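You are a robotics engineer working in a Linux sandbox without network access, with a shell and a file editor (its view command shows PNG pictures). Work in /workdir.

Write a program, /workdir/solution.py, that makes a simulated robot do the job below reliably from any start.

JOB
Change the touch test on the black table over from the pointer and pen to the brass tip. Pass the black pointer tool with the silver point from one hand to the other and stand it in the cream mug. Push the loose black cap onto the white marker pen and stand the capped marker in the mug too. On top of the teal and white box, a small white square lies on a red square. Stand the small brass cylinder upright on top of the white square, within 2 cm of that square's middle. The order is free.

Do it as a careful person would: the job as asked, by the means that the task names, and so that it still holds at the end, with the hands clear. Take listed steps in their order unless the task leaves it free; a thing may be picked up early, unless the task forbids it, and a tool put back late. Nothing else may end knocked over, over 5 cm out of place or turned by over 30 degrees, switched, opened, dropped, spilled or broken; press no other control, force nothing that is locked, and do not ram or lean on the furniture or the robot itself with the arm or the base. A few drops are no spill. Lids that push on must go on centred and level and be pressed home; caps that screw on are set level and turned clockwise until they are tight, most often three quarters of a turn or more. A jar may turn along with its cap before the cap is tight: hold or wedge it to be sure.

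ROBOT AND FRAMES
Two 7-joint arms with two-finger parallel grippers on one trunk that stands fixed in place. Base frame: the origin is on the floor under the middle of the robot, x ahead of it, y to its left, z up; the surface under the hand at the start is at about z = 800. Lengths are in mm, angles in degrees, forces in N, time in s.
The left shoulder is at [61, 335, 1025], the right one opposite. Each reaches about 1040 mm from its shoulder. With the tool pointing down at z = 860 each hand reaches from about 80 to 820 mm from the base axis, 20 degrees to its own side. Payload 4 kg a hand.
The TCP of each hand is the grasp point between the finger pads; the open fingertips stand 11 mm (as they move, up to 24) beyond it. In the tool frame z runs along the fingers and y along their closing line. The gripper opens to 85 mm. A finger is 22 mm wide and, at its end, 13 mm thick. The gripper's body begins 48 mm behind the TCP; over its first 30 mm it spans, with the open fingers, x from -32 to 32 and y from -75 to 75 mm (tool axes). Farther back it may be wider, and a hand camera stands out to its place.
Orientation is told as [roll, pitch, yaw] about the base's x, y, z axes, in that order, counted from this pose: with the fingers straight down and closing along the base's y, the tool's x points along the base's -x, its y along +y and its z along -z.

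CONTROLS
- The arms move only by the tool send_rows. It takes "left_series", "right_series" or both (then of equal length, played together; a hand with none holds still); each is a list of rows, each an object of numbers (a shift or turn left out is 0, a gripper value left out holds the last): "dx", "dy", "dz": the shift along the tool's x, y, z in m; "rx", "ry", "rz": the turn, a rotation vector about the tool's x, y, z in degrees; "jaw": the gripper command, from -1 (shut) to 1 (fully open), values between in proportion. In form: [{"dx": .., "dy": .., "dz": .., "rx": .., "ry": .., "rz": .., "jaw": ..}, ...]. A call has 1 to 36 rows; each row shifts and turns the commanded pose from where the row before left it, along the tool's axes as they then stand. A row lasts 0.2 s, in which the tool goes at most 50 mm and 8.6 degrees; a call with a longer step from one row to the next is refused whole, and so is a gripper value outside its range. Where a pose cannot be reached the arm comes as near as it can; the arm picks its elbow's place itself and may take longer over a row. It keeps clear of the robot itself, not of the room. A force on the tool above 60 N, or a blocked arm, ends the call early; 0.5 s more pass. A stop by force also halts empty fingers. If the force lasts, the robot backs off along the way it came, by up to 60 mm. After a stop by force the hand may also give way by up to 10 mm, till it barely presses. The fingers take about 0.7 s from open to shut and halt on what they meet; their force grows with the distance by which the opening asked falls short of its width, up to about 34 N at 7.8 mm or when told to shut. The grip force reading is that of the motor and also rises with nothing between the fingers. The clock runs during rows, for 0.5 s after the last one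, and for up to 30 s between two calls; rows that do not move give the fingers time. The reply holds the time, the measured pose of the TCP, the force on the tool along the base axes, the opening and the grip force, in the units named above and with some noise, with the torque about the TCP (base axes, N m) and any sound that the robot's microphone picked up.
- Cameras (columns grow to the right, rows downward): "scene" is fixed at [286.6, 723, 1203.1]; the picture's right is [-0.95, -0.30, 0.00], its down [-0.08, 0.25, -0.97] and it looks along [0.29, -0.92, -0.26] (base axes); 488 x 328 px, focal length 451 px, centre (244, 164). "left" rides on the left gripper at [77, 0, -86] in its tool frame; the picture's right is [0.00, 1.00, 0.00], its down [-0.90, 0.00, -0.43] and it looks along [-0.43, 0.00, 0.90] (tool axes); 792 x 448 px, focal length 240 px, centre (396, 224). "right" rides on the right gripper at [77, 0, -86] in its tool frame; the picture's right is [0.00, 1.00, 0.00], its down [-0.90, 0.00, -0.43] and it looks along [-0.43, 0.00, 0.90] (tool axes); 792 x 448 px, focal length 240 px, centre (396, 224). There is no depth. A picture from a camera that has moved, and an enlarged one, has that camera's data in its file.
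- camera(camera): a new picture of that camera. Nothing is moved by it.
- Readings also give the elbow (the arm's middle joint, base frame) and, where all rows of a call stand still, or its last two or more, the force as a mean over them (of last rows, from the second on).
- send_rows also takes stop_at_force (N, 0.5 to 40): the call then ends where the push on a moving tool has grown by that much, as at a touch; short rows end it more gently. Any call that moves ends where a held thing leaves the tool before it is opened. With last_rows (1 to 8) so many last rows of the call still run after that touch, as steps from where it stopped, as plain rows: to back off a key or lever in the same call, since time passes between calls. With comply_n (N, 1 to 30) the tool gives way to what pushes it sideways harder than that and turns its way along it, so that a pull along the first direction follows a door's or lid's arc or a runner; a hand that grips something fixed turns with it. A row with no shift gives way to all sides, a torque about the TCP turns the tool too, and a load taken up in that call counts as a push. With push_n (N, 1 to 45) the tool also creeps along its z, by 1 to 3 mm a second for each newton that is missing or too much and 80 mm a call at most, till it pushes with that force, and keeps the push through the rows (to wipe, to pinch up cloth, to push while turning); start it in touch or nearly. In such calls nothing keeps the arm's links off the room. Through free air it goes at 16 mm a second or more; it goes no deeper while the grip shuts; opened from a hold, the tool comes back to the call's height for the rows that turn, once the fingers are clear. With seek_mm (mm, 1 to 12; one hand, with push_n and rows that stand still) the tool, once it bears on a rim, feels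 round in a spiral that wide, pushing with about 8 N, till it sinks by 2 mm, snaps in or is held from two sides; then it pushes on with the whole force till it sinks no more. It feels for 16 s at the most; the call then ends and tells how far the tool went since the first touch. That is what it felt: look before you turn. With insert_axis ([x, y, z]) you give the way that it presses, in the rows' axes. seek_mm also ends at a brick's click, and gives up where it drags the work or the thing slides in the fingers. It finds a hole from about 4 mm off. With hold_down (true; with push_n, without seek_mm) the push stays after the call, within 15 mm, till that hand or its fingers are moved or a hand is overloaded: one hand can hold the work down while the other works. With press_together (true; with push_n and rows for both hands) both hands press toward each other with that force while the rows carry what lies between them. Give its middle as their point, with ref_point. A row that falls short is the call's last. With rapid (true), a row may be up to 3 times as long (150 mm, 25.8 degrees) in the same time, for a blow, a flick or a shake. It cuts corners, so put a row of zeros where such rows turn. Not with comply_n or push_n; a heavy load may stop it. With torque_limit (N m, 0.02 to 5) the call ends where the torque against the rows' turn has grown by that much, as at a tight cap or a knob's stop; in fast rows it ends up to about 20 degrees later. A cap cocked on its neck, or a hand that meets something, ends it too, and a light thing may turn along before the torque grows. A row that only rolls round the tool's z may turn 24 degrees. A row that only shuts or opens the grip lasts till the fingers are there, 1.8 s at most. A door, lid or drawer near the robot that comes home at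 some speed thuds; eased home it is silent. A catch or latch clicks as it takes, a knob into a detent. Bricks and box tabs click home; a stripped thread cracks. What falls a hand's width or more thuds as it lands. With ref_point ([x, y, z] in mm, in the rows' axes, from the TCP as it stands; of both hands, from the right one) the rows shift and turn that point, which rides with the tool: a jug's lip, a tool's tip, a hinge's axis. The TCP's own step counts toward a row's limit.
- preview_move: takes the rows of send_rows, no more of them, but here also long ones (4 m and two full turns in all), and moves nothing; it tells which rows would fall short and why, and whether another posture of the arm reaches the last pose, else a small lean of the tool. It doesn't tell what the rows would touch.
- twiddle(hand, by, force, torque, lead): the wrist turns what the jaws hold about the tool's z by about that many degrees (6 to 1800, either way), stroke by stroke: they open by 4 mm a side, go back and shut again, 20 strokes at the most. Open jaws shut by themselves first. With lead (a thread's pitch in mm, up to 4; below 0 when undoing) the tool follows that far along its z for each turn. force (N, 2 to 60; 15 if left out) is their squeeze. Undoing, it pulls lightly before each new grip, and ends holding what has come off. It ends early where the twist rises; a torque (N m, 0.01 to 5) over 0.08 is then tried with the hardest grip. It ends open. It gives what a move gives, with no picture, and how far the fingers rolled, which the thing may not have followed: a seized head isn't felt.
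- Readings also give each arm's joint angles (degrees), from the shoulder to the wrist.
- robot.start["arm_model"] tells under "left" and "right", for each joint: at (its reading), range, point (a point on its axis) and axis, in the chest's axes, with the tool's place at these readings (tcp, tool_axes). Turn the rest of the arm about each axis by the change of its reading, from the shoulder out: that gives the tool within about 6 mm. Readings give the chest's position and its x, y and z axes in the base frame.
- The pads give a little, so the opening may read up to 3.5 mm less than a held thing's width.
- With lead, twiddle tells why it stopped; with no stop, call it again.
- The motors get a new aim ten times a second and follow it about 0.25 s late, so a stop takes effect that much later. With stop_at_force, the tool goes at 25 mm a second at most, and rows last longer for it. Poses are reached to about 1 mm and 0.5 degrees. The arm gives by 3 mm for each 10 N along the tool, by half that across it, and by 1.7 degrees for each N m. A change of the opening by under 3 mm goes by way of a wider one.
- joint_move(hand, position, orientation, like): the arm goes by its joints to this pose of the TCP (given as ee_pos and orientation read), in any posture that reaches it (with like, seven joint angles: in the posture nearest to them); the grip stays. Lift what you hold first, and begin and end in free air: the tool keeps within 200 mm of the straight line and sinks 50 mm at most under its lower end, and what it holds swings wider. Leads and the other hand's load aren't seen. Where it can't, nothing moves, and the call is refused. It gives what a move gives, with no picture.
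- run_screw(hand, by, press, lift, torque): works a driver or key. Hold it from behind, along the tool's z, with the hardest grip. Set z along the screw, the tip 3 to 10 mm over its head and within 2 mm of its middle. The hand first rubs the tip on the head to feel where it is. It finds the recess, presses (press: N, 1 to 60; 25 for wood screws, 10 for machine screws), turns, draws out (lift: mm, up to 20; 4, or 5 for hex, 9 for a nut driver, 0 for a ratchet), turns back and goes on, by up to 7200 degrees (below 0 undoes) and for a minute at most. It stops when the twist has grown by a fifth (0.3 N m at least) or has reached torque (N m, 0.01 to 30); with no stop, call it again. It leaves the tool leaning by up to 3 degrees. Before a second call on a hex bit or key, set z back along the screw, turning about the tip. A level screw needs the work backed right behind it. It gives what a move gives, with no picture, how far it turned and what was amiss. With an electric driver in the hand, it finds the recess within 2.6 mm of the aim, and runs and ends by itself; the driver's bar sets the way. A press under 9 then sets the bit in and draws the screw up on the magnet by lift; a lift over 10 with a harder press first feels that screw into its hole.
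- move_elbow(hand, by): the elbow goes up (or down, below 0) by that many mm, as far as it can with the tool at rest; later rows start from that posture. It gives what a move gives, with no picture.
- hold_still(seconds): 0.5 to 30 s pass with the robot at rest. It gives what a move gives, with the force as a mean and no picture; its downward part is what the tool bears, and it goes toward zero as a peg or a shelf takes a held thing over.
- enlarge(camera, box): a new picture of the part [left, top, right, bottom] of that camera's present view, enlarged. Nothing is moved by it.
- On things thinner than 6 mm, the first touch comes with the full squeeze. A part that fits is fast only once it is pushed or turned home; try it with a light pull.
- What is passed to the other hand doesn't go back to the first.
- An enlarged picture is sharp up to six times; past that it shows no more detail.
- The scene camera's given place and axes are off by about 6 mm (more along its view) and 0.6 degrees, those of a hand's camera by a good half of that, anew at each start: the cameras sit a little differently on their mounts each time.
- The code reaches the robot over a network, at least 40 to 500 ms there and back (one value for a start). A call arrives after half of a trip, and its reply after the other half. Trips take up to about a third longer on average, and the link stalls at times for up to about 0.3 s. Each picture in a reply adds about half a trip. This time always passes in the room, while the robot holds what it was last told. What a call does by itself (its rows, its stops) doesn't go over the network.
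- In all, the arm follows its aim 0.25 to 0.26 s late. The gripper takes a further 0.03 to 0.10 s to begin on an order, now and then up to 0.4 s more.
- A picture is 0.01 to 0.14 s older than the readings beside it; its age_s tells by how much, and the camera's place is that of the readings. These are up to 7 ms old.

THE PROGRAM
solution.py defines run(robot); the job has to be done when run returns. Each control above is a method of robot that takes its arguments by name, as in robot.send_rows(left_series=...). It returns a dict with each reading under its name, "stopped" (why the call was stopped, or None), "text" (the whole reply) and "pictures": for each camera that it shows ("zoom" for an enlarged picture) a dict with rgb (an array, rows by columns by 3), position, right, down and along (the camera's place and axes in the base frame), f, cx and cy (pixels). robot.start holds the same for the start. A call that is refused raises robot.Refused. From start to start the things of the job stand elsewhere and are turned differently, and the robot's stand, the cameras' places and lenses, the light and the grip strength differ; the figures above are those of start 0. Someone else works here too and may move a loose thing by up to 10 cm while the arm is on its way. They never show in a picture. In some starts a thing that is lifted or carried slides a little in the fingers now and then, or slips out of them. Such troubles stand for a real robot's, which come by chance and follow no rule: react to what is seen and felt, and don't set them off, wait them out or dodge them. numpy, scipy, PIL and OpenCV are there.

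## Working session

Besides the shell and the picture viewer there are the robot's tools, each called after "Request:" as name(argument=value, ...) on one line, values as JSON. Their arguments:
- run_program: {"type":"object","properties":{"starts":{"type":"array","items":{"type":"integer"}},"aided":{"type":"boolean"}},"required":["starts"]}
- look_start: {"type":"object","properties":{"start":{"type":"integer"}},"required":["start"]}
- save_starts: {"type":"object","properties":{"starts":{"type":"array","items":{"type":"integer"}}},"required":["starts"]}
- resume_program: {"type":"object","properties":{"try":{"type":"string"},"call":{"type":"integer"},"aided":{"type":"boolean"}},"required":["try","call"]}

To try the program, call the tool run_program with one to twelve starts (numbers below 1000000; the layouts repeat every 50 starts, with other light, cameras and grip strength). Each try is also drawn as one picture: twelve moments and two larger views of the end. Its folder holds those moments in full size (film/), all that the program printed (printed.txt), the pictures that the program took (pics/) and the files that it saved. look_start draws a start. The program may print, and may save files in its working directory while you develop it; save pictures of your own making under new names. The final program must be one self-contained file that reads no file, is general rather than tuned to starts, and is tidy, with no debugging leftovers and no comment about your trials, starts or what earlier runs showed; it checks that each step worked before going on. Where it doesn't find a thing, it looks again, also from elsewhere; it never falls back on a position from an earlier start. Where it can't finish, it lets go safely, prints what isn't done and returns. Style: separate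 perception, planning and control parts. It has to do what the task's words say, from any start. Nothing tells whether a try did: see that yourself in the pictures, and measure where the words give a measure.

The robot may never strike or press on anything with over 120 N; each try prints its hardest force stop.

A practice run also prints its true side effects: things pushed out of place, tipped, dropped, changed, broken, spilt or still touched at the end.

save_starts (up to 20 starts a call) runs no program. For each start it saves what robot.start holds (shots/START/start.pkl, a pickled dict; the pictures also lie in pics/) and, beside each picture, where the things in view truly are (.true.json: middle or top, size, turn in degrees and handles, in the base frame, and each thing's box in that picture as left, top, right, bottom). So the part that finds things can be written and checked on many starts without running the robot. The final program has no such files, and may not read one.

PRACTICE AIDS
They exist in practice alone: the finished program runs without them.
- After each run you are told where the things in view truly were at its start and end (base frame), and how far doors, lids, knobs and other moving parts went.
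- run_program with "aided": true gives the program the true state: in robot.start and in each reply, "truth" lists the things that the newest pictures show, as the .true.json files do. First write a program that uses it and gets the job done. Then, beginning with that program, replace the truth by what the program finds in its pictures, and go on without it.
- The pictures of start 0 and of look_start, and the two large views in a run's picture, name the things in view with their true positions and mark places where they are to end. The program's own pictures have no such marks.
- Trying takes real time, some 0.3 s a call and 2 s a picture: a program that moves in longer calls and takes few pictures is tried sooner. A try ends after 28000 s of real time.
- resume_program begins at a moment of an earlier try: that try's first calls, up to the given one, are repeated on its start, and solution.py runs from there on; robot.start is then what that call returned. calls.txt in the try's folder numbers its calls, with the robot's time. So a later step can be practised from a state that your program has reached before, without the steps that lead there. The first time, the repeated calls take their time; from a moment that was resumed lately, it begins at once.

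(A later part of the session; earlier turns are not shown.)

```bash
cd /workdir; cat parts/32_plans.py
```

```text
# --- ways through free air -------------------------------------------------------------

HOME = {hand: tool_pose((465, 300 * SIDE[hand], 950), 15, -30 * SIDE[hand], -30 * SIDE[hand]) for hand in HANDS}
WAITING = {hand: tool_pose((410, 170 * SIDE[hand], 885), 5, 0, -30 * SIDE[hand]) for hand in HANDS}
ASIDE = {hand: tool_pose((350, 470 * SIDE[hand], 1020), 15, 10 * SIDE[hand], 0) for hand in HANDS}


def glide(hand, waypoints, step=35.0, turn_step=8.0):
    """Closely spaced poses through the waypoints, along which lean and twist change evenly."""
    poses = [waypoints[0]]
    for ends in map(np.array, zip(waypoints, waypoints[1:])):
        state = np.column_stack([ends[:, :3, 3], swing(ends[:, :3, 2]), twist_of(hand, ends)])
        change = state[1] - state[0]
        turning = np.linalg.norm(change[3:6]) + abs(change[6])
        count = int(max(np.linalg.norm(change[:3]) / step, turning / turn_step)) + 1
        states = state[0] + np.linspace(0, 1, count + 1)[1:, None] * change
        poses.extend(make_pose(states[:, :3], rotation(states[:, 3:6]) @ rotation(states[:, 6:] * Z) @ WORKING_AXES))
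    return np.array(poses)


def threaded(hand, start, goal, toll, step=20.0, patience=900):
    """Waypoints of a search in short steps through tight places; toll(poses) is the cost of passing them."""
    turning = glide(hand, [start, goal], turn_step=2.0)[:, :3, :3]
    moves = np.column_stack(grid(*[(-1, 0, 1)] * 3))
    queue, seen = [(0.0, 0.0, ((0, 0, 0),))], {(0, 0, 0)}

    def poses_at(cells):
        points = start[:3, 3] + step * np.array(cells)
        gone, left = (np.linalg.norm(points - end[:3, 3], axis=1) for end in (start, goal))
        share = ramp(gone / (gone + left + 1e-9), 0.3, 0.7)
        return make_pose(points, turning[np.round(share * (len(turning) - 1)).astype(int)]), left / step

    while queue and patience:
        _, cost, way = heapq.heappop(queue)
        if poses_at(way[-1:])[1][0] < 1:
            return [*poses_at(way)[0], goal]
        cells = [cell for cell in map(tuple, way[-1] + moves) if cell not in seen]
        seen.update(cells)
        if cells:
            poses, left = poses_at(cells)
            costs = cost + np.linalg.norm(np.subtract(cells, way[-1]), axis=1) * (1 + toll(poses))
            for k in np.flatnonzero(np.isfinite(costs)):
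                heapq.heappush(queue, (costs[k] + 3 * left[k], costs[k], (*way, cells[k])))
        patience -= 1
    return [start, goal]


def routes(hand, start, goal, spheres, solids):
    """Lists of waypoints that lead clear from start to goal, the best first."""
    def raised(pose, z):
        return shifted(pose, max(z - pose[2, 3], 0) * Z)

    def plain_gaps(poses):
        return np.minimum(clearance(poses, spheres, solids, hand), table_gap(poses, spheres) + 5)

    def gaps_at(poses):
        """Gaps, with the tightness of either end excused close to that end."""
        return plain_gaps(poses) + sum(excused * (distance_between(poses, end) < 45) for end, excused in ends)

    def cost_of(waypoints):
        poses = glide(hand, waypoints, 15.0, 4.0)
        gaps, awkward = gaps_at(poses), np.minimum(strain(hand, poses, slack=1.08), 20).max()
        return len(poses) / 80 + crowding(gaps.min(), 30) + crowding(gaps, 40).mean() + awkward / 4

    first, last = plain_gaps(np.array([start, goal]))
    if last <= 0:
        return []
    ends = [(start, max(4 - first, 0)), (goal, max(4 - last, 0))]
    options = [[start, goal]]
    for z in (930, 990, 1050, 1110):
        up, over = raised(start, z), raised(goal, z)
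        options += [[start, up, over, goal], [start, up, raised(HOME[hand], z), over, goal],
                    [start, up, make_pose(over[:3, 3], up[:3, :3]), over, goal],
                    [start, up, make_pose(up[:3, 3], over[:3, :3]), over, goal]]
    costs = [cost_of(waypoints) for waypoints in options]
    if min(costs) > 1.8:
        def toll(poses):
            return 4 * crowding(gaps_at(poses) - 2, 30) + strain(hand, poses, slack=1.04)

        tight_first = first < last
        way = threaded(hand, *((start, goal) if tight_first else (goal, start)), toll)
        options.append(way if tight_first else way[::-1])
        costs.append(cost_of(options[-1]))
    return [options[k] for k in np.argsort(costs) if np.isfinite(costs[k])]


# --- choosing where a hand goes --------------------------------------------------------

@dataclass
class Plan:
    """A hand pauses at hover and then works at tool; grip is that of a thing which it is to take."""
    hand: str
    cost: float
    hover: np.ndarray
    tool: np.ndarray
    opening: float = None
    grip: np.ndarray = None
    partner: "Plan" = None


def best_first(costs, further, batch=200, most=6000):
    """(index, cost) in about rising order; the further, dearer cost is worked out batch by batch."""
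    order = np.argsort(costs)[:min(np.isfinite(costs).sum(), most)]
    waiting = []
    for start in range(0, len(order), batch):
        indices = order[start:start + batch]
        waiting = sorted(waiting + [w for w in zip(costs[indices] + further(indices), indices) if np.isfinite(w[0])])
        while waiting and waiting[0][0] < costs[indices[-1]] + 0.4 * (1 + start / batch):
            yield waiting.pop(0)[::-1]
    yield from (w[::-1] for w in waiting)


def backed_off(tools, distance):
    """Tool poses drawn back halfway between their own axis and straight up."""
    return shifted(tools, distance * unit(Z - tools[..., :3, 2]))


def rolls_of(shape):
    return np.arange(0, 360, 90 if shape is POINTER else 15)


def grasps(shape, stations, slants, favourite, sides=(0, 180)):
    """Tool poses in a thing's frame with their costs.

    The pads meet the axis at a station, a depth behind the fingertips; the tool is slanted
    against the axis, and its camera is toward the back end (side 0) or the front end (180).
    """
    station, slant, depth, side, roll = grid(stations, slants, (-2, 0, 2, 4, 6.5, 9, 12), sides, rolls_of(shape))
    overlap = depth * np.sin(np.radians(slant)) + 11 * np.abs(np.cos(np.radians(slant)))
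    frames = (turn(Z, roll) @ make_pose(np.outer(station, Z)) @ turn(Y, slant) @ turn(Z, side)
              @ make_pose(np.outer(depth - fingertip(2 * shape.radius), Z)))
    costs = ((station - favourite[0]) / 25) ** 2 + ((slant - favourite[1]) / 45) ** 2 + (12 - depth) / 12
    firm = overlap > (1.5 if shape is POINTER else 3.5)
    return frames[firm], (costs + np.maximum(6.5 - overlap, 0) / 4)[firm]


def from_either_end(shape, choices):
    frames, costs = choices
    return np.concatenate([frames, shape.reversal @ frames]), np.tile(costs, 2)


END_SLANTS = (30, 40, 50, 60)
ANY_SLANTS = np.arange(20, 161, 10)
POINTER_FRONT = grasps(POINTER, (48, 56), ANY_SLANTS[2:-2], (56, 95))
POINTER_BUTT = grasps(POINTER, (12,), END_SLANTS, (12, 45))
MARKER_MIDDLE = grasps(MARKER, (30, 45, 58), (60, 75, 90, 105), (55, 85), sides=(180,))
CAP_END = grasps(CAP, (10,), (15, 25, 35, 45, 55), (10, 35))
CAPPED_END = from_either_end(CAPPED, grasps(CAPPED, (16,), END_SLANTS, (16, 45)))
BRASS_TOP = grasps(BRASS, (15,), END_SLANTS, (15, 42))
ANYHOW = {POINTER: grasps(POINTER, (14, 28, 42, 56), ANY_SLANTS, (42, 90)),
          MARKER: grasps(MARKER, (20, 50, 80), ANY_SLANTS, (55, 90)),
          CAPPED: grasps(CAPPED, (40, 71, 102), ANY_SLANTS, (71, 90)),
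          CAP: grasps(CAP, (12, 21, 30), ANY_SLANTS, (15, 75)),
          BRASS: grasps(BRASS, (9, 20, 31), np.arange(0, 181, 10), (20, 90))}
REGRASP_COST = 2.5


def pick_plans(scene, hand, now, shape, choices):
    """Ways to pick up a resting thing. Closing askew, the fingers turn, roll or tip it into line."""
    pose, width = scene.poses[shape], 2 * shape.radius
    frames, costs = choices
    lies = abs(pose[2, 2]) < 0.5
    usable = np.flatnonzero(table_gap(pose @ frames, hand_spheres(width)) > 1.5)
    index, skew, roll, spare = grid(usable, np.arange(-48, 49, 12) if lies else (-20, -10, 0, 10, 20),
                                    (-16, -8, 0, 8, 16) if lies and shape is POINTER else (0,), (6, 12))
    frames, costs = frames[index.astype(int)], costs[index.astype(int)]
    openings = 2 * (shape.radius + spare + 11 * np.abs(np.sin(np.radians(skew)))) / np.cos(np.radians(skew))
    openings = np.minimum(4 * np.ceil(openings / 4), FULL_OPENING)
    aligned = pose @ frames
    pivots = Z if lies else np.cross(aligned[:, :3, 1], Z)
    tools = turned_about(pose @ turn(Z, roll) @ frames, along(aligned, fingertip(width) - 8), skew[:, None] * pivots)
    hovers = backed_off(tools, 70)
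    costs = (costs + (skew / 30) ** 2 + 0.4 * (spare < 10) + 12 * tools[:, 2, 1] ** 2 + distance_between(hovers, now) / 1500
             + np.maximum(strain(hand, tools), strain(hand, hovers)))
    for opening in np.unique(openings):
        group = (openings == opening) & np.isfinite(costs)
        costs[group] += crowding(table_gap(tools[group], hand_spheres(opening)) - 1.5, 2.0) / 3
    solids, itself = scene.solids(without=shape), thing_solids(shape, pose, margin=1.0)

    def further(indices):
        extra = np.zeros(len(indices))
        for opening in np.unique(openings[indices]):
            group = openings[indices] == opening
            way = np.stack([backed_off(tools[indices[group]], distance) for distance in (0, 20, 45, 70)])
            spheres = hand_spheres(opening)
            gaps = clearance(way, spheres, solids, hand)
            extra[group] = (crowding(np.minimum(gaps.min(0) + 4, gaps[-1]), 24.0) + 3 * (gaps.min(0) < 0)
                            + crowding(clearance(way[:2], spheres, itself).min(0), 3.0))
        return extra

    for k, cost in best_first(costs, further):
        yield Plan(hand, cost, hovers[k], tools[k], openings[k], inverse(frames[k]))


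def put_plans(scene, hand, now, load, goals, costs, rise):
    """Ways to lower a held thing by rise to one of the goal poses and to draw the hand back."""
    width = 2 * load.shape.radius
    closed, opened = hand_spheres(width), hand_spheres(width + 16)
    core = load_spheres(load) - (0, 0, 0, 6)    # the load itself may brush past what is in its way
    tools = goals @ inverse(load.grip)
    short = np.maximum(-table_gap(tools, closed), 0)
    tools = shifted(tools, np.outer(short, Z))
    hovers = shifted(tools, rise * Z)
    costs = (costs + np.maximum(strain(hand, tools), strain(hand, hovers)) + distance_between(hovers, now) / 500
             + np.where(short < 15, short / 3, np.inf))
    solids = scene.solids()

    def further(indices):
        down = np.stack([shifted(tools[indices], z * Z) for z in np.linspace(10, rise, 2 + int(rise / 30))])
        back = np.stack([backed_off(tools[indices], distance) for distance in (0, 60)])
        return (crowding(clearance(down, closed, solids, hand).min(0), 10.0)
                + 3 * crowding(clearance(down, core, solids).min(0), 11.0)
                + crowding(clearance(back, opened, solids, hand).min(0)))

    for k, cost in best_first(costs, further, batch=120):
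        yield Plan(hand, cost, hovers[k], tools[k], width + 16)


def upright_goals(shape, front_down, feet, leans):
    """Poses that stand a thing on one end at each foot with its lean, at all yaws."""
    index, yaw = grid(range(len(feet)), np.arange(0, 360, 10))
    index = index.astype(int)
    goals = make_pose(feet[index], rotation(leans[index])) @ turn(Z, yaw) @ standing(shape.length).pose
    return (goals if front_down else goals @ shape.reversal), index


def fit_to_stand(hand, shape, choices, foot):
    """The grasps, each with the least strain of standing the thing at foot added to its cost."""
    frames, costs = choices
    goals = make_pose(foot) @ turn(Z, np.arange(0, 360, 15)) @ standing(shape.length).pose
    upended = np.where(frames[:, 2:3, 2:3] > 0, frames, shape.reversal @ frames)
    camera_low = upended[:, 2, 0] > 0
    return frames, costs + strain(hand, goals @ upended[:, None]).min(1) + 0.7 * camera_low


def square_goals(scene):
    goals, index = upright_goals(BRASS, True, scene.poses[WHITE_SQUARE][None, :3, 3], np.zeros((1, 3)))
    return goals, np.zeros(len(index))


def mug_goals(scene, load, avoided=()):
    """Poses in the mug that lean toward its wall, away from the spots where the thing was stopped."""
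    side, offset, lean = grid(np.arange(0, 360, 30), (4, 10, 15, 20, 23), (0, 4, 8))
    feet = along(scene.poses[MUG], MUG_DEPTH) + heading(side) * offset[:, None]
    leans = np.cross(Z, heading(side)) * lean[:, None]
    costs = (8 - lean) / 20 + sum(2 * (np.linalg.norm((feet - spot)[:, :2], axis=1) < 12) for spot in avoided)
    fits = offset + MUG_DEPTH * np.tan(np.radians(lean)) + load.shape.radius < MUG_BORE - 3
    goals, index = upright_goals(load.shape, load.grip[2, 2] > 0, feet[fits], leans[fits])
    return goals, costs[fits][index]


def room_round(scene, points):
    """How far it is from points on the table to whatever stands there."""
    column = np.array([(0, 0, 15, 0), (0, 0, 60, 0)], float)
    return clearance(make_pose(points), column, scene.solids(), far=200.0)


def table_goals(scene, taker, load, choices):
    """Poses on free parts of the table from which a hand can take the thing up again in a chosen way."""
    shape, (frames, prices) = load.shape, choices
    x, y, yaw = grid((440, 500, 560, 620, 680), np.arange(-300, 121, 60), np.arange(0, 360, 15))
    places = make_pose(np.column_stack([x, y, np.full(len(x), TABLE_Z)])) @ turn(Z, yaw)
    room = 2 * crowding(room_round(scene, places[:, :3, 3]) - shape.length / 2, 70)
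    goals, costs = [], []
    for rest in shape.rests:
        tools = shifted(rest.pose, TABLE_Z * Z) @ frames
        level = (table_gap(tools, hand_spheres(2 * shape.radius)) > 1.5) & (np.abs(tools[:, 2, 1]) < 0.1)
        few = np.flatnonzero(level)[np.argsort(prices[level])[:12]]
        tools = (places @ rest.pose)[:, None] @ frames[few]
        efforts = strain(taker, tools) + prices[few]
        again = np.full(len(places), 5.0)
        if len(few):
            easiest = tools[np.arange(len(places)), efforts.argmin(1)]
            gaps = clearance(easiest, hand_spheres(2 * shape.radius + 24), scene.solids(), taker)
            again = np.minimum(again, efforts.min(1) + crowding(gaps - 10, 30))
        for roll, pitch in itertools.product(rolls_of(shape), (0, -18, 18)) if rest.period else [(0, 0)]:
            on_one_end = turned_about(rest.pose, along(rest.pose, shape.length * (pitch < 0)), -pitch * Y)
            goals.append(places @ on_one_end @ turn(Z, roll))
            costs.append(again + room + abs(pitch) / 6 + 1.5 * (rest is not shape.rests[0]))
    return np.concatenate(goals), np.concatenate(costs)


def meeting_tools(scene, holder):
    """Tool poses low over a free part of the table between the arms, with their costs."""
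    x, y = grid((420, 470, 520), np.arange(-150, 101, 50))
    spots = np.column_stack([x, y, np.full(len(x), TABLE_Z)])
    prices = np.abs(x - 470) / 300 + np.abs(y) / 200 + 2 * np.maximum(1 - room_round(scene, spots) / 130, 0)
    spot, height, tilt, azimuth, twist = grid(np.argsort(prices)[:2], (110, 170), np.arange(15, 91, 15),
                                              np.arange(-120, 121, 20), np.arange(-135, 136, 15))
    spot = spot.astype(int)
    tools = tool_pose(spots[spot] + np.outer(height, Z), tilt, azimuth, twist)
    costs = strain(holder, tools) + (height - 110) / 150 + 3 * np.maximum(tools[:, 2, 1] ** 2 - 0.5, 0)
    best = np.argsort(costs)[:2500]
    return tools[best], costs[best]


def meeting_plans(scene, holder, load, choices, backs, opening, brought=None):
    """Ways for the other hand, open that wide or bringing a load, to meet a held thing in the air.

    The choices are its tool poses in the thing's frame, and backs the shifts from them to its hover.
    """
    partner, (frames, prices) = OTHER[holder], choices
    width, spheres = 2 * load.shape.radius, hand_spheres(opening)
    near, off = load.grip @ frames, load.grip @ shifted(frames, backs)
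    in_the_way = hand_solids(np.eye(4), width + 16) + hand_solids(make_pose(-30 * Z), width + 16)
    prices = prices + crowding(clearance(np.stack([near, (near + off) / 2, off]), spheres, in_the_way).min(0))
    kept = np.argsort(prices)[:min(np.isfinite(prices).sum(), 32)]

    tools, own = meeting_tools(scene, holder)
    meets = tools[:, None] @ near[kept]
    apart = (along(tools, -WRIST_TO_TCP)[:, None, 1] - along(meets, -WRIST_TO_TCP)[..., 1]) * SIDE[holder]
    costs = (own[:, None] + prices[kept] + strain(partner, meets) + crowding(apart - 150, 280)).ravel()
    solids = scene.solids()

    def poses_of(indices):
        tool, choice = tools[indices // len(kept)], kept[indices % len(kept)]
        return tool, tool @ near[choice], tool @ off[choice]

    def further(indices):
        tool, meet, hover = poses_of(indices)
        extra = strain(partner, hover) / 2 + strain(holder, tool @ make_pose(-70 * Z)) / 2
        for hand, poses, body in ((holder, tool, hand_spheres(width, load)), (partner, meet, spheres),
                                  (partner, hover, hand_spheres(opening, brought))):
            extra += crowding(np.minimum(clearance(poses, body, solids, hand), table_gap(poses, body)) - 10, 30)
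        return extra

    for k, cost in best_first(costs, further, batch=120):
        tool, meet, hover = poses_of(k)
        yield Plan(holder, cost, tool, tool, partner=Plan(partner, cost, hover, meet, opening, inverse(meet) @ tool @ load.grip))


def handover_plans(scene, giver, load):
    frames, costs = fit_to_stand(OTHER[giver], POINTER, POINTER_BUTT, along(scene.poses[MUG], MUG_DEPTH))
    return meeting_plans(scene, giver, load, (frames, costs), -60 * frames[:, :3, 2], 2 * POINTER.radius + 22)


CAP_STANDOFF, PEEK_DEPTH = 38.0, 32.0


def seated(roll):
    """The cap's pose on the marker."""
    return make_pose(CAPPED.length * Z) @ turn(Z, roll) @ turn(X, 180)


def peek_shift(tools, axis):
    """From where the cap is home to ahead of the nib and aside; PEEK_DEPTH farther in, both cameras see both things."""
    return CAP_STANDOFF * axis - 35 * unit(tools[..., :3, 0] - (tools[..., :3, 0] @ axis)[..., None] * axis)


def capping_plans(scene, holder, marker, cap):
    frames = seated(rolls_of(CAP)) @ inverse(cap.grip)
    in_line = np.abs((marker.grip @ frames)[:, 1, 1])    # crossed hands see each other's load from the side
    return meeting_plans(scene, holder, marker, (frames, 3 * in_line ** 2), peek_shift(frames, Z), 2 * CAP.radius, cap)


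def look_plans(hand, now, point, spheres, solids, screens, facing=None, used=(), slant=75):
    """Poses from which the hand's camera sees a point past the screens.

    It should look along facing (either way), if that is given, not from an eye used before,
    and not much more than slant from straight down.
    """
    tilt, azimuth, twist, distance = grid(np.arange(5, 80, 12.5), np.arange(-180, 180, 20),
                                          np.arange(-90, 91, 30), (220, 300, 400))
    tools = tool_pose(np.zeros(3), tilt, azimuth, twist)
    sights = tools[:, :3, :3] @ SIGHT
    eyes = point - distance[:, None] * sights
    tools = shifted(tools, eyes - tools[:, :3, :3] @ CAMERA_PLACE)
    costs = (strain(hand, tools) + distance / 300 + distance_between(tools, now) / 700
             + crowding(table_gap(tools, spheres) - 30, 40) + (np.maximum(angle_between(-Z, sights) - slant, 0) / 12) ** 2)
    if facing is not None:
        costs += 3 * (1 - np.abs(sights @ facing))
    for eye in used:
        costs += 3 * np.maximum(1 - angle_between(-sights, eye - point) / 50, 0)

    def further(indices):
        reaches = np.arange(40, 380, 12)
        beads = np.array([(*(CAMERA_PLACE + reach * SIGHT), 8.0) for reach in reaches])
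        hidden = [clearance(tools[k][None], beads[reaches < distance[k] - 50], screens)[0] < 0 for k in indices]
        return crowding(clearance(tools[indices], spheres, solids, hand, 60.0) - 15, 40) + 3.0 * np.array(hidden)

    for k, cost in best_first(costs, further, batch=80):
        yield Plan(hand, cost, tools[k], tools[k])
```

```bash
cd /workdir; cat parts/40_control.py; sed -n 1,260p parts/50_skills.py
```

```text
# ======================================================================================
# Control
# ======================================================================================

class Trouble(Exception):
    """A step did not go as planned."""


class Knock(Exception):
    """A hand ran into something."""


def rows_along(poses):
    steps = inverse(poses[:-1]) @ poses[1:]
    values = np.hstack([steps[:, :3, 3] / 1000, Rotation.from_matrix(steps[:, :3, :3]).as_rotvec(degrees=True)])
    return [dict(zip(("dx", "dy", "dz", "rx", "ry", "rz"), row)) for row in values.tolist()]


def jaw_for(opening):
    return float(np.clip(2 * opening / FULL_OPENING - 1, -1, 1))


class Arms:
    """The two arms: their latest readings and the poses that they were last told to go to."""

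    MOST_ROWS = 36
    STILL = {"dx": 0.0}

    def __init__(self, robot):
        self.robot, self.reply = robot, robot.start
        self.aims = {hand: self.tool(hand) for hand in HANDS}
        self.paths = {hand: aim[None] for hand, aim in self.aims.items()}
        self.sounds, self.knocks = "", 0

    def tool(self, hand):
        turned = Rotation.from_euler("xyz", self.reply[f"{hand}_orientation"], degrees=True).as_matrix()
        return make_pose(self.reply[f"{hand}_ee_pos"], turned @ READING_AXES)

    def opening(self, hand):
        return float(self.reply[f"{hand}_gripper_width"])

    def force(self, hand):
        return np.array(self.reply.get(f"{hand}_mean force", self.reply[f"{hand}_ft_force"]), float)

    def elbow(self, hand):
        return np.array(self.reply[f"{hand}_elbow"], float)

    def just_passed(self, hand):
        """The pose on its latest path that a hand had a moment before it stopped."""
        path = self.paths[hand]
        return path[max(np.argmin(distance_between(path, self.tool(hand))) - 2, 0)]

    def send(self, paths, opening=None, pause=1, **options):
        """Take one or both hands through poses and pause for some rows; returns why they stopped early, or None."""
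        self.paths.update({hand: np.array([self.aims[hand], *path]) for hand, path in paths.items()})
        series = {hand: rows_along(self.paths[hand]) for hand in paths}
        if opening is not None:
            for rows in series.values():
                rows[0]["jaw"] = jaw_for(opening)
        length = max(map(len, series.values())) + pause
        for start in range(0, length, self.MOST_ROWS):
            part = {f"{hand}_series": (rows + [self.STILL] * length)[:length][start:start + self.MOST_ROWS]
                    for hand, rows in series.items()}
            self.reply = self.robot.send_rows(**part, **options)
            self.sounds += "".join(line for line in self.reply["text"].splitlines() if line.startswith("heard"))
            if self.reply["stopped"]:
                break
        for hand, path in paths.items():
            arrived = not self.reply["stopped"] and distance_between(self.tool(hand), path[-1]) < 15
            self.aims[hand] = path[-1] if arrived else self.tool(hand)
        if "passed its limit" in str(self.reply["stopped"]):
            self.knocks += 1
            raise Knock(self.reply["stopped"])
        return self.reply["stopped"]

    def path(self, hand, waypoints, step=35.0):
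        return glide(hand, [self.aims[hand], *waypoints], step)[1:]

    def can_follow(self, hand, waypoints):
        poses = glide(hand, [self.aims[hand], *waypoints], 60.0, 15.0)
        poses = poses[np.unique(np.linspace(0, len(poses) - 1, self.MOST_ROWS + 1).round().astype(int))]
        try:
            return "fall short" not in self.robot.preview_move(**{f"{hand}_series": rows_along(poses)})["text"]
        except self.robot.Refused:
            return False

    def move(self, hand, waypoints, opening=None, step=15.0):
        stopped = self.send({hand: self.path(hand, waypoints, step)}, opening)
        if stopped or distance_between(self.tool(hand), waypoints[-1]) > 25:
            raise Trouble(f"the {hand} hand did not get through: {stopped or 'it fell short'}")

    def settle(self, hand, goal):
        """Take out what is left between the hand and its goal."""
        for _ in range(2):
            if distance_between(self.tool(hand), goal, lever=40.0) > 1.5:
                self.aims[hand] = self.tool(hand)
                self.move(hand, [goal])

    def feel(self, hand, goal, force, gently=0.0):
        """Go slowly and straight to a goal, most slowly for the last mm; returns whether something was met."""
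        way = goal[:3, 3] - self.aims[hand][:3, 3]
        almost = shifted(goal, -unit(way) * min(gently, np.linalg.norm(way)))
        path = [*self.path(hand, [almost], 5.0), *glide(hand, [almost, goal], 1.6)[1:]]
        return bool(self.send({hand: path}, stop_at_force=force))

    def nudge(self, hand, by):
        self.send({hand: [shifted(self.aims[hand], by)]}, pause=3)

    def set_opening(self, hand, opening):
        self.send({hand: [self.aims[hand]]}, opening)

    def unwind(self, hand):
        """Bring an arm whose shoulder is much twisted into a plain elbow-up posture; its hand must be in free air."""
        angles, reply = self.reply[f"{hand}_joint angles"], self.reply
        if abs(angles[2]) > 40:
            swivel = -SIDE[hand] * bearing(along(self.tool(hand), -WRIST_TO_TCP) - SHOULDER[hand])
            like = [float(swivel), 15, 0, angles[3], 0, angles[5], angles[6]]
            with contextlib.suppress(self.robot.Refused):
                self.reply = self.robot.joint_move(hand=hand, position=reply[f"{hand}_ee_pos"],
                                                   orientation=reply[f"{hand}_orientation"], like=like)
            self.aims[hand] = self.tool(hand)

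    def wait(self):
        self.reply = self.robot.hold_still(seconds=0.8)


class Eyes:
    """The two hand cameras."""

    def __init__(self, arms):
        self.arms = arms
        self.mount_errors = {hand: np.eye(4) for hand in HANDS}
        self.latest = {}

    def view(self, hand, picture):
        view = View(picture, hand, {h: (self.arms.tool(h), self.arms.opening(h)) for h in HANDS})
        view.correct(self.mount_errors[hand])
        return view

    def wide(self, hand):
        self.latest[hand] = self.view(hand, self.arms.robot.camera(camera=hand)["pictures"][hand])
        return self.latest[hand]

    def is_current(self, view):
        """Whether this is a wide view from where its camera still is."""
        return view is self.latest.get(view.hand) and distance_between(view.hands[view.hand][0], self.arms.tool(view.hand)) < 1

    def close(self, wide, points, margin=15.0):
        """An enlarged view round these points, as a list that is empty if the wide view does not hold them."""
        size = np.array(wide.rgb.shape[1::-1])
        pixels = wide.project(points)
        pixels = pixels[np.all((pixels > 0) & (pixels < size), -1)]
        if len(pixels) < 0.4 * len(points):
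            return []
        needed = np.ptp(pixels, axis=0) + 2 * margin / wide.pixel_size(points.mean(0))
        extent = size * np.clip(np.max(needed / size), 1 / 5, 1)
        corner = np.clip((pixels.min(0) + pixels.max(0) - extent) / 2, 0, size - extent)
        box = np.concatenate([corner, corner + extent]).round().astype(int).tolist()
        return [self.view(wide.hand, self.arms.robot.enlarge(camera=wide.hand, box=box)["pictures"]["zoom"])]


# --- skills: moving about, keeping track of things, picking, putting and meeting ------

WORK_AREA = (280, 1020, -480, 300)
ANYWHERE = (0, 1500, -1000, 1000)
BOX_AREA = (500, 900, 50, 450)
SURVEY = [{"left": tool_pose((400, 170, 1040), 0, 0, -90), "right": tool_pose((400, -200, 1040), 0, 0, 90)},
          {"left": tool_pose((420, 110, 1020), 20, -20, 0), "right": tool_pose((420, -220, 1020), 20, 10, 0)},
          {"left": tool_pose((600, 40, 1020), 35, -25, -10), "right": tool_pose((620, -230, 1020), 35, 10, 0)}]
LEAST_SCORE = {POINTER: 0.28, MARKER: 0.28, CAPPED: 0.28, CAP: 0.30, BRASS: 0.32, MUG: 0.36,
               BOX: 0.45, WHITE_SQUARE: 0.34}
EXPECTED_BONUS = DOUBT = 0.08
LEAST_HELD_SCORE = 0.19
GIVE = 0.7    # mm that a hand steps aside for each newton that pushes it sideways
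LOOSE_THINGS = (MUG, MARKER, CAPPED, POINTER, BRASS, CAP)


def outline_points(shape, pose):
    return np.vstack([apply(pose, shape.points), along(pose, shape.length)])


def spots_over(area, counts):
    """Middles of the cells into which an area of the table is cut."""
    x, y = grid(*[np.linspace(low, high, 2 * count + 1)[1::2] for low, high, count in zip(area[::2], area[1::2], counts)])
    return np.column_stack([x, y, np.full(len(x), TABLE_Z)])


class Skills:
    """Steps that join perception, planning and control; each raises Trouble if it does not work."""

    def __init__(self, robot):
        self.arms = Arms(robot)
        self.eyes = Eyes(self.arms)
        self.scene = Scene()
        self.placed = set()
        self.first_hand = {}
        self.failed_picks = []

    # Moving about

    def body(self, hand, opening=None):
        return hand_spheres(max(self.arms.opening(hand), opening or 0.0), self.scene.loads.get(hand))

    def arm_solids(self, hand, tool=None):
        """An arm as an obstacle, where it is or with its hand at tool."""
        tool, elbow = (self.arms.tool(hand), self.arms.elbow(hand)) if tool is None else (tool, None)
        return arm_solids(hand, tool, self.arms.opening(hand), self.scene.loads.get(hand), elbow)

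    def ways(self, hand, goal, others, opening):
        return routes(hand, self.arms.tool(hand), goal, self.body(hand, opening), self.scene.solids() + others)

    def route(self, hand, goal, others, onward=(), opening=None):
        """Waypoints that lead past the other solids to a goal from which the hand can go onward, or None."""
        ways = self.ways(hand, goal, others, opening)
        return next((way[1:] for way in ways[:3] if self.arms.can_follow(hand, [*way[1:], *onward])), None)

    def follow(self, hand, waypoints, opening=None):
        loaded = hand in self.scene.loads
        self.arms.move(hand, waypoints, None if loaded else opening, step=30.0 if loaded else 45.0)
        self.check_holds()

    def travel(self, hand, goal, onward=(), opening=None):
        """Take a hand to a goal; returns whether there was a way."""
        waypoints = self.route(hand, goal, self.arm_solids(OTHER[hand]), onward, opening)
        if waypoints:
            self.follow(hand, waypoints, opening)
        return bool(waypoints)

    def go_home(self, hand, home=HOME):
        for rise in (0, 60, 120, 0, 60):
            goal = shifted(home[hand], rise * Z)
            if distance_between(self.arms.tool(hand), goal) < 30 or self.travel(hand, goal):
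                return
            self.arms.feel(hand, backed_off(self.arms.tool(hand), 35), 10.0)
        raise Trouble(f"the {hand} hand finds no way back")

    def room_for(self, plan, tool):
        """The gap between a hand at work on a plan and the other arm with its hand at tool."""
        body, other = self.body(plan.hand, plan.opening), self.arm_solids(OTHER[plan.hand], tool)
        return clearance(np.array([plan.hover, plan.tool]), body, other, plan.hand, 100.0).min()

    def homes(self, hand):
        """Where a hand may wait, with the room that it is to leave there; a load stays low and far from the edges."""
        return [(WAITING, 40)] * (hand in self.scene.loads) + [(HOME, 70), (ASIDE, 10)]

    def make_way(self, plan):
        other = OTHER[plan.hand]
        roomy = (home for home, room in self.homes(other) if self.room_for(plan, home[other]) > room)
        self.go_home(other, next(roomy, ASIDE))

    def first_that(self, works, plans, most=8, shunned=()):
        """The first plan for which works is true; plans much like one that has failed are passed over."""
        failed = []
        for plan in plans:
            if all(other.hand != plan.hand or distance_between(other.tool, plan.tool) > 25 for other in [*shunned, *failed]):
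                if works(plan):
                    return plan
                failed.append(plan)
                if len(failed) == most:
                    break
        raise Trouble("no way was found to get there")

    def approach(self, plan):
        """Take a hand to a plan's hover, with the other hand out of its way; returns whether there was a way."""
        hand, other = plan.hand, OTHER[plan.hand]
        opening = None if hand in self.scene.loads else plan.opening
        if self.room_for(plan, self.arms.tool(other)) > 25 and self.travel(hand, plan.hover, [plan.tool], opening):
            return True
        for home, room in self.homes(other):
            if (distance_between(self.arms.tool(other), home[other]) > 30 and self.room_for(plan, home[other]) > room
                    and self.ways(hand, plan.hover, self.arm_solids(other, home[other]), opening)):
                self.go_home(other, home)
                return self.travel(hand, plan.hover, [plan.tool], opening)
        return False

    def regroup(self):
        """Take both arms aside and into their plain postures."""
        for hand in HANDS:
            self.go_home(hand, ASIDE)
            self.arms.unwind(hand)

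    def back_off(self, hand, distance=60.0):
        self.arms.move(hand, [backed_off(self.arms.tool(hand), distance)], step=20.0)

    def note_losses(self):
        """Forget loads that are no longer between the fingers; returns their shapes."""
        lost = []
        for hand, load in list(self.scene.loads.items()):
            if self.arms.opening(hand) < 2 * load.shape.radius - 5.5 or "left the tool" in str(self.arms.reply.get("stopped")):
                self.arms.wait()
            if self.arms.opening(hand) < 3:
                del self.scene.loads[hand]
                pose = self.arms.just_passed(hand) @ load.grip
                self.scene.last_seen[load.shape] = shifted(pose, (TABLE_Z - load.shape.middle(pose)[2]) * Z)
                lost.append(load.shape)
                self.arms.set_opening(hand, 10.0)
        return lost

    def check_holds(self):
        for shape in self.note_losses():
            raise Trouble(f"the {shape.name} slipped out of the fingers")

    def grips(self, hand, shape):
        return -4.5 < self.arms.opening(hand) - 2 * shape.radius < 4

    # Keeping track of things

    def survey(self):
        """Views of the whole table, with which the cameras are calibrated."""
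        views = [self.eyes.view(hand, self.arms.robot.start["pictures"][hand]) for hand in HANDS]
        for poses in SURVEY:
            if self.arms.send({hand: self.arms.path(hand, [poses[hand]], 45.0) for hand in HANDS}):
                break
            views += [self.eyes.wide(hand) for hand in HANDS]
            for hand in HANDS if poses is SURVEY[0] else ():
                self.arms.unwind(hand)
        self.eyes.mount_errors = calibrate(views)
        return views

    def is_explained(self, shape, fit, views):
        """Whether something else that is known accounts for a find."""
        middle = shape.middle(fit[0])
        for other, pose in self.scene.poses.items():
            if shape is MUG and other in LOOSE_THINGS:
                continue
            if other is not shape and any(solid.distance(middle) < 0 for solid in self.scene.solids_of(other)):
                if other in self.placed or other not in LOOSE_THINGS:
                    return True
                if fit_resting(other, pose, views, 3.0, 1.0)[1] - LEAST_SCORE[other] > fit[1] - LEAST_SCORE[shape] - 0.1:
                    return True
        return False

    def candidates(self, shape, views, area):
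        """Fits (pose, score) of a thing on whatever it may rest on."""
        poses = self.scene.poses
        if shape is BOX:
            return [(pose @ turn(Z, 180 * (pose[0, 0] < 0)), score) for pose, score in search(BOX, views, area, count=3)]
        if shape is WHITE_SQUARE:
            return search(shape, views, area, poses[BOX][2, 3], 3)
        found = search(shape, views, self.scene.on_table(area))
        for support, reach in ((BOX, (-98, 98, -152, 152)), (WHITE_SQUARE, (-15, 15, -15, 15))):
            if shape in self.scene.last_seen and support in poses:
                found += search(shape, views, np.repeat(poses[support][:2, 3], 2) + reach, poses[support][2, 3], 2)
        found = sorted((fit for fit in found if fit[1] > LEAST_SCORE[shape] - DOUBT), key=lambda fit: -fit[1])
        return list(itertools.islice((fit for fit in found if not self.is_explained(shape, fit, views)), 3))

    def second_look(self, shape, fit, views):
        """A doubtful find, judged anew with an enlargement if a camera is still in place."""
        pose, score = fit
        wides = [view for view in views_of(shape, pose, views) if self.eyes.is_current(view)]
        if score > LEAST_SCORE[shape] + 2 * DOUBT or not wides:
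            return fit
        return fit_resting(shape, pose, views + self.eyes.close(wides[0], outline_points(shape, pose)), reach=3.0)

    def recognise(self, shape, views, area):
        """Look for a resting thing where it was and within an area; returns whether it was found."""
        scene = self.scene
        pose, score, before = None, 0.0, scene.poses.get(shape, scene.last_seen.get(shape))
        if shape in scene.poses:
            pose, score = fit_resting(shape, before, views)
            pose, score = pose if score > LEAST_SCORE[shape] else before, score + EXPECTED_BONUS
        for fit in self.candidates(shape, views, area):
            if fit[1] > score:
                pose, score = best_fit([(pose, score), self.second_look(shape, fit, views)])
        if score < LEAST_SCORE[shape]:
            return False
        moved = shape not in scene.poses or distance_between(pose, before) > 10
        if pose is not before:
            pose = fit_resting(shape, pose, views, reach=1.5, finest=0.3)[0]
        scene.poses[shape] = way_round(shape, pose, before) if shape in (BRASS, CAP) else pose
        scene.last_seen.pop(shape, None)
        if shape is MUG and moved:
            scene.handle = handle_bearing(scene.poses[MUG], views)
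            for inside in self.placed & {POINTER, CAPPED}:
                scene.poses[inside] = shifted(scene.poses[inside], (pose - before)[:3, 3])
        return True

    def look(self, hand, shape, pose):
        wide = self.eyes.wide(hand)
        return [wide] + self.eyes.close(wide, outline_points(shape, pose))

    def watch(self, hand, point, keep_from=(), **wishes):
        """Take a hand to where its camera sees a point."""
        screens = self.scene.solids() + list(keep_from)
        solids = screens + self.arm_solids(OTHER[hand])
        opening = None if hand in self.scene.loads else FULL_OPENING
        plans = look_plans(hand, self.arms.tool(hand), point, self.body(hand, opening), solids,
                           screens if keep_from else solids, **wishes)
        self.first_that(lambda plan: self.travel(hand, plan.tool, opening=opening), plans)

    def peer_at(self, point, **wishes):
        """Have the best placed hand look at a point, with the other one out of the way; returns that hand."""
        hand = min(HANDS, key=lambda h: np.linalg.norm(point - SHOULDER[h]) + 400 * (h in self.scene.loads))
        other = OTHER[hand]
        far_off = (home for home, _ in self.homes(other) if np.linalg.norm((home[other][:3, 3] - point)[:2]) > 200)
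        self.go_home(other, next(far_off, ASIDE))
        self.watch(hand, point, **wishes)
        return hand

    def find(self, shape):
        """Look for a thing whose place is not known: round where it was last, then all over the table."""
        if shape in self.scene.poses:
            return
        area, counts = (BOX_AREA, (1, 2)) if shape in (BOX, WHITE_SQUARE) else (self.scene.on_table(ANYWHERE), (3, 4))
        spots = spots_over(area, counts)
        first = shape.middle(self.scene.last_seen[shape]) if shape in self.scene.last_seen else spots.mean(0)
        ring_round = [first + 110 * heading(angle) for angle in (0, 120, 240)]
        views = []
        for spot in [first, first, *ring_round, *sorted(spots, key=lambda spot: np.linalg.norm(spot - first))]:
            spot = np.append(np.clip(spot[:2], area[::2], area[1::2]), spot[2])
            try:
                hand = self.peer_at(spot + 20 * Z, used=[view.eye for view in views[-1:]], slant=20)
            except Trouble:
                self.check_holds()
                continue
            views.append(self.eyes.wide(hand))
            if self.recognise(shape, views[-1:], around(spot, 200)):
                return
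        raise Trouble(f"the {shape.name} was not found")

    def confirm(self, shape, views):
```

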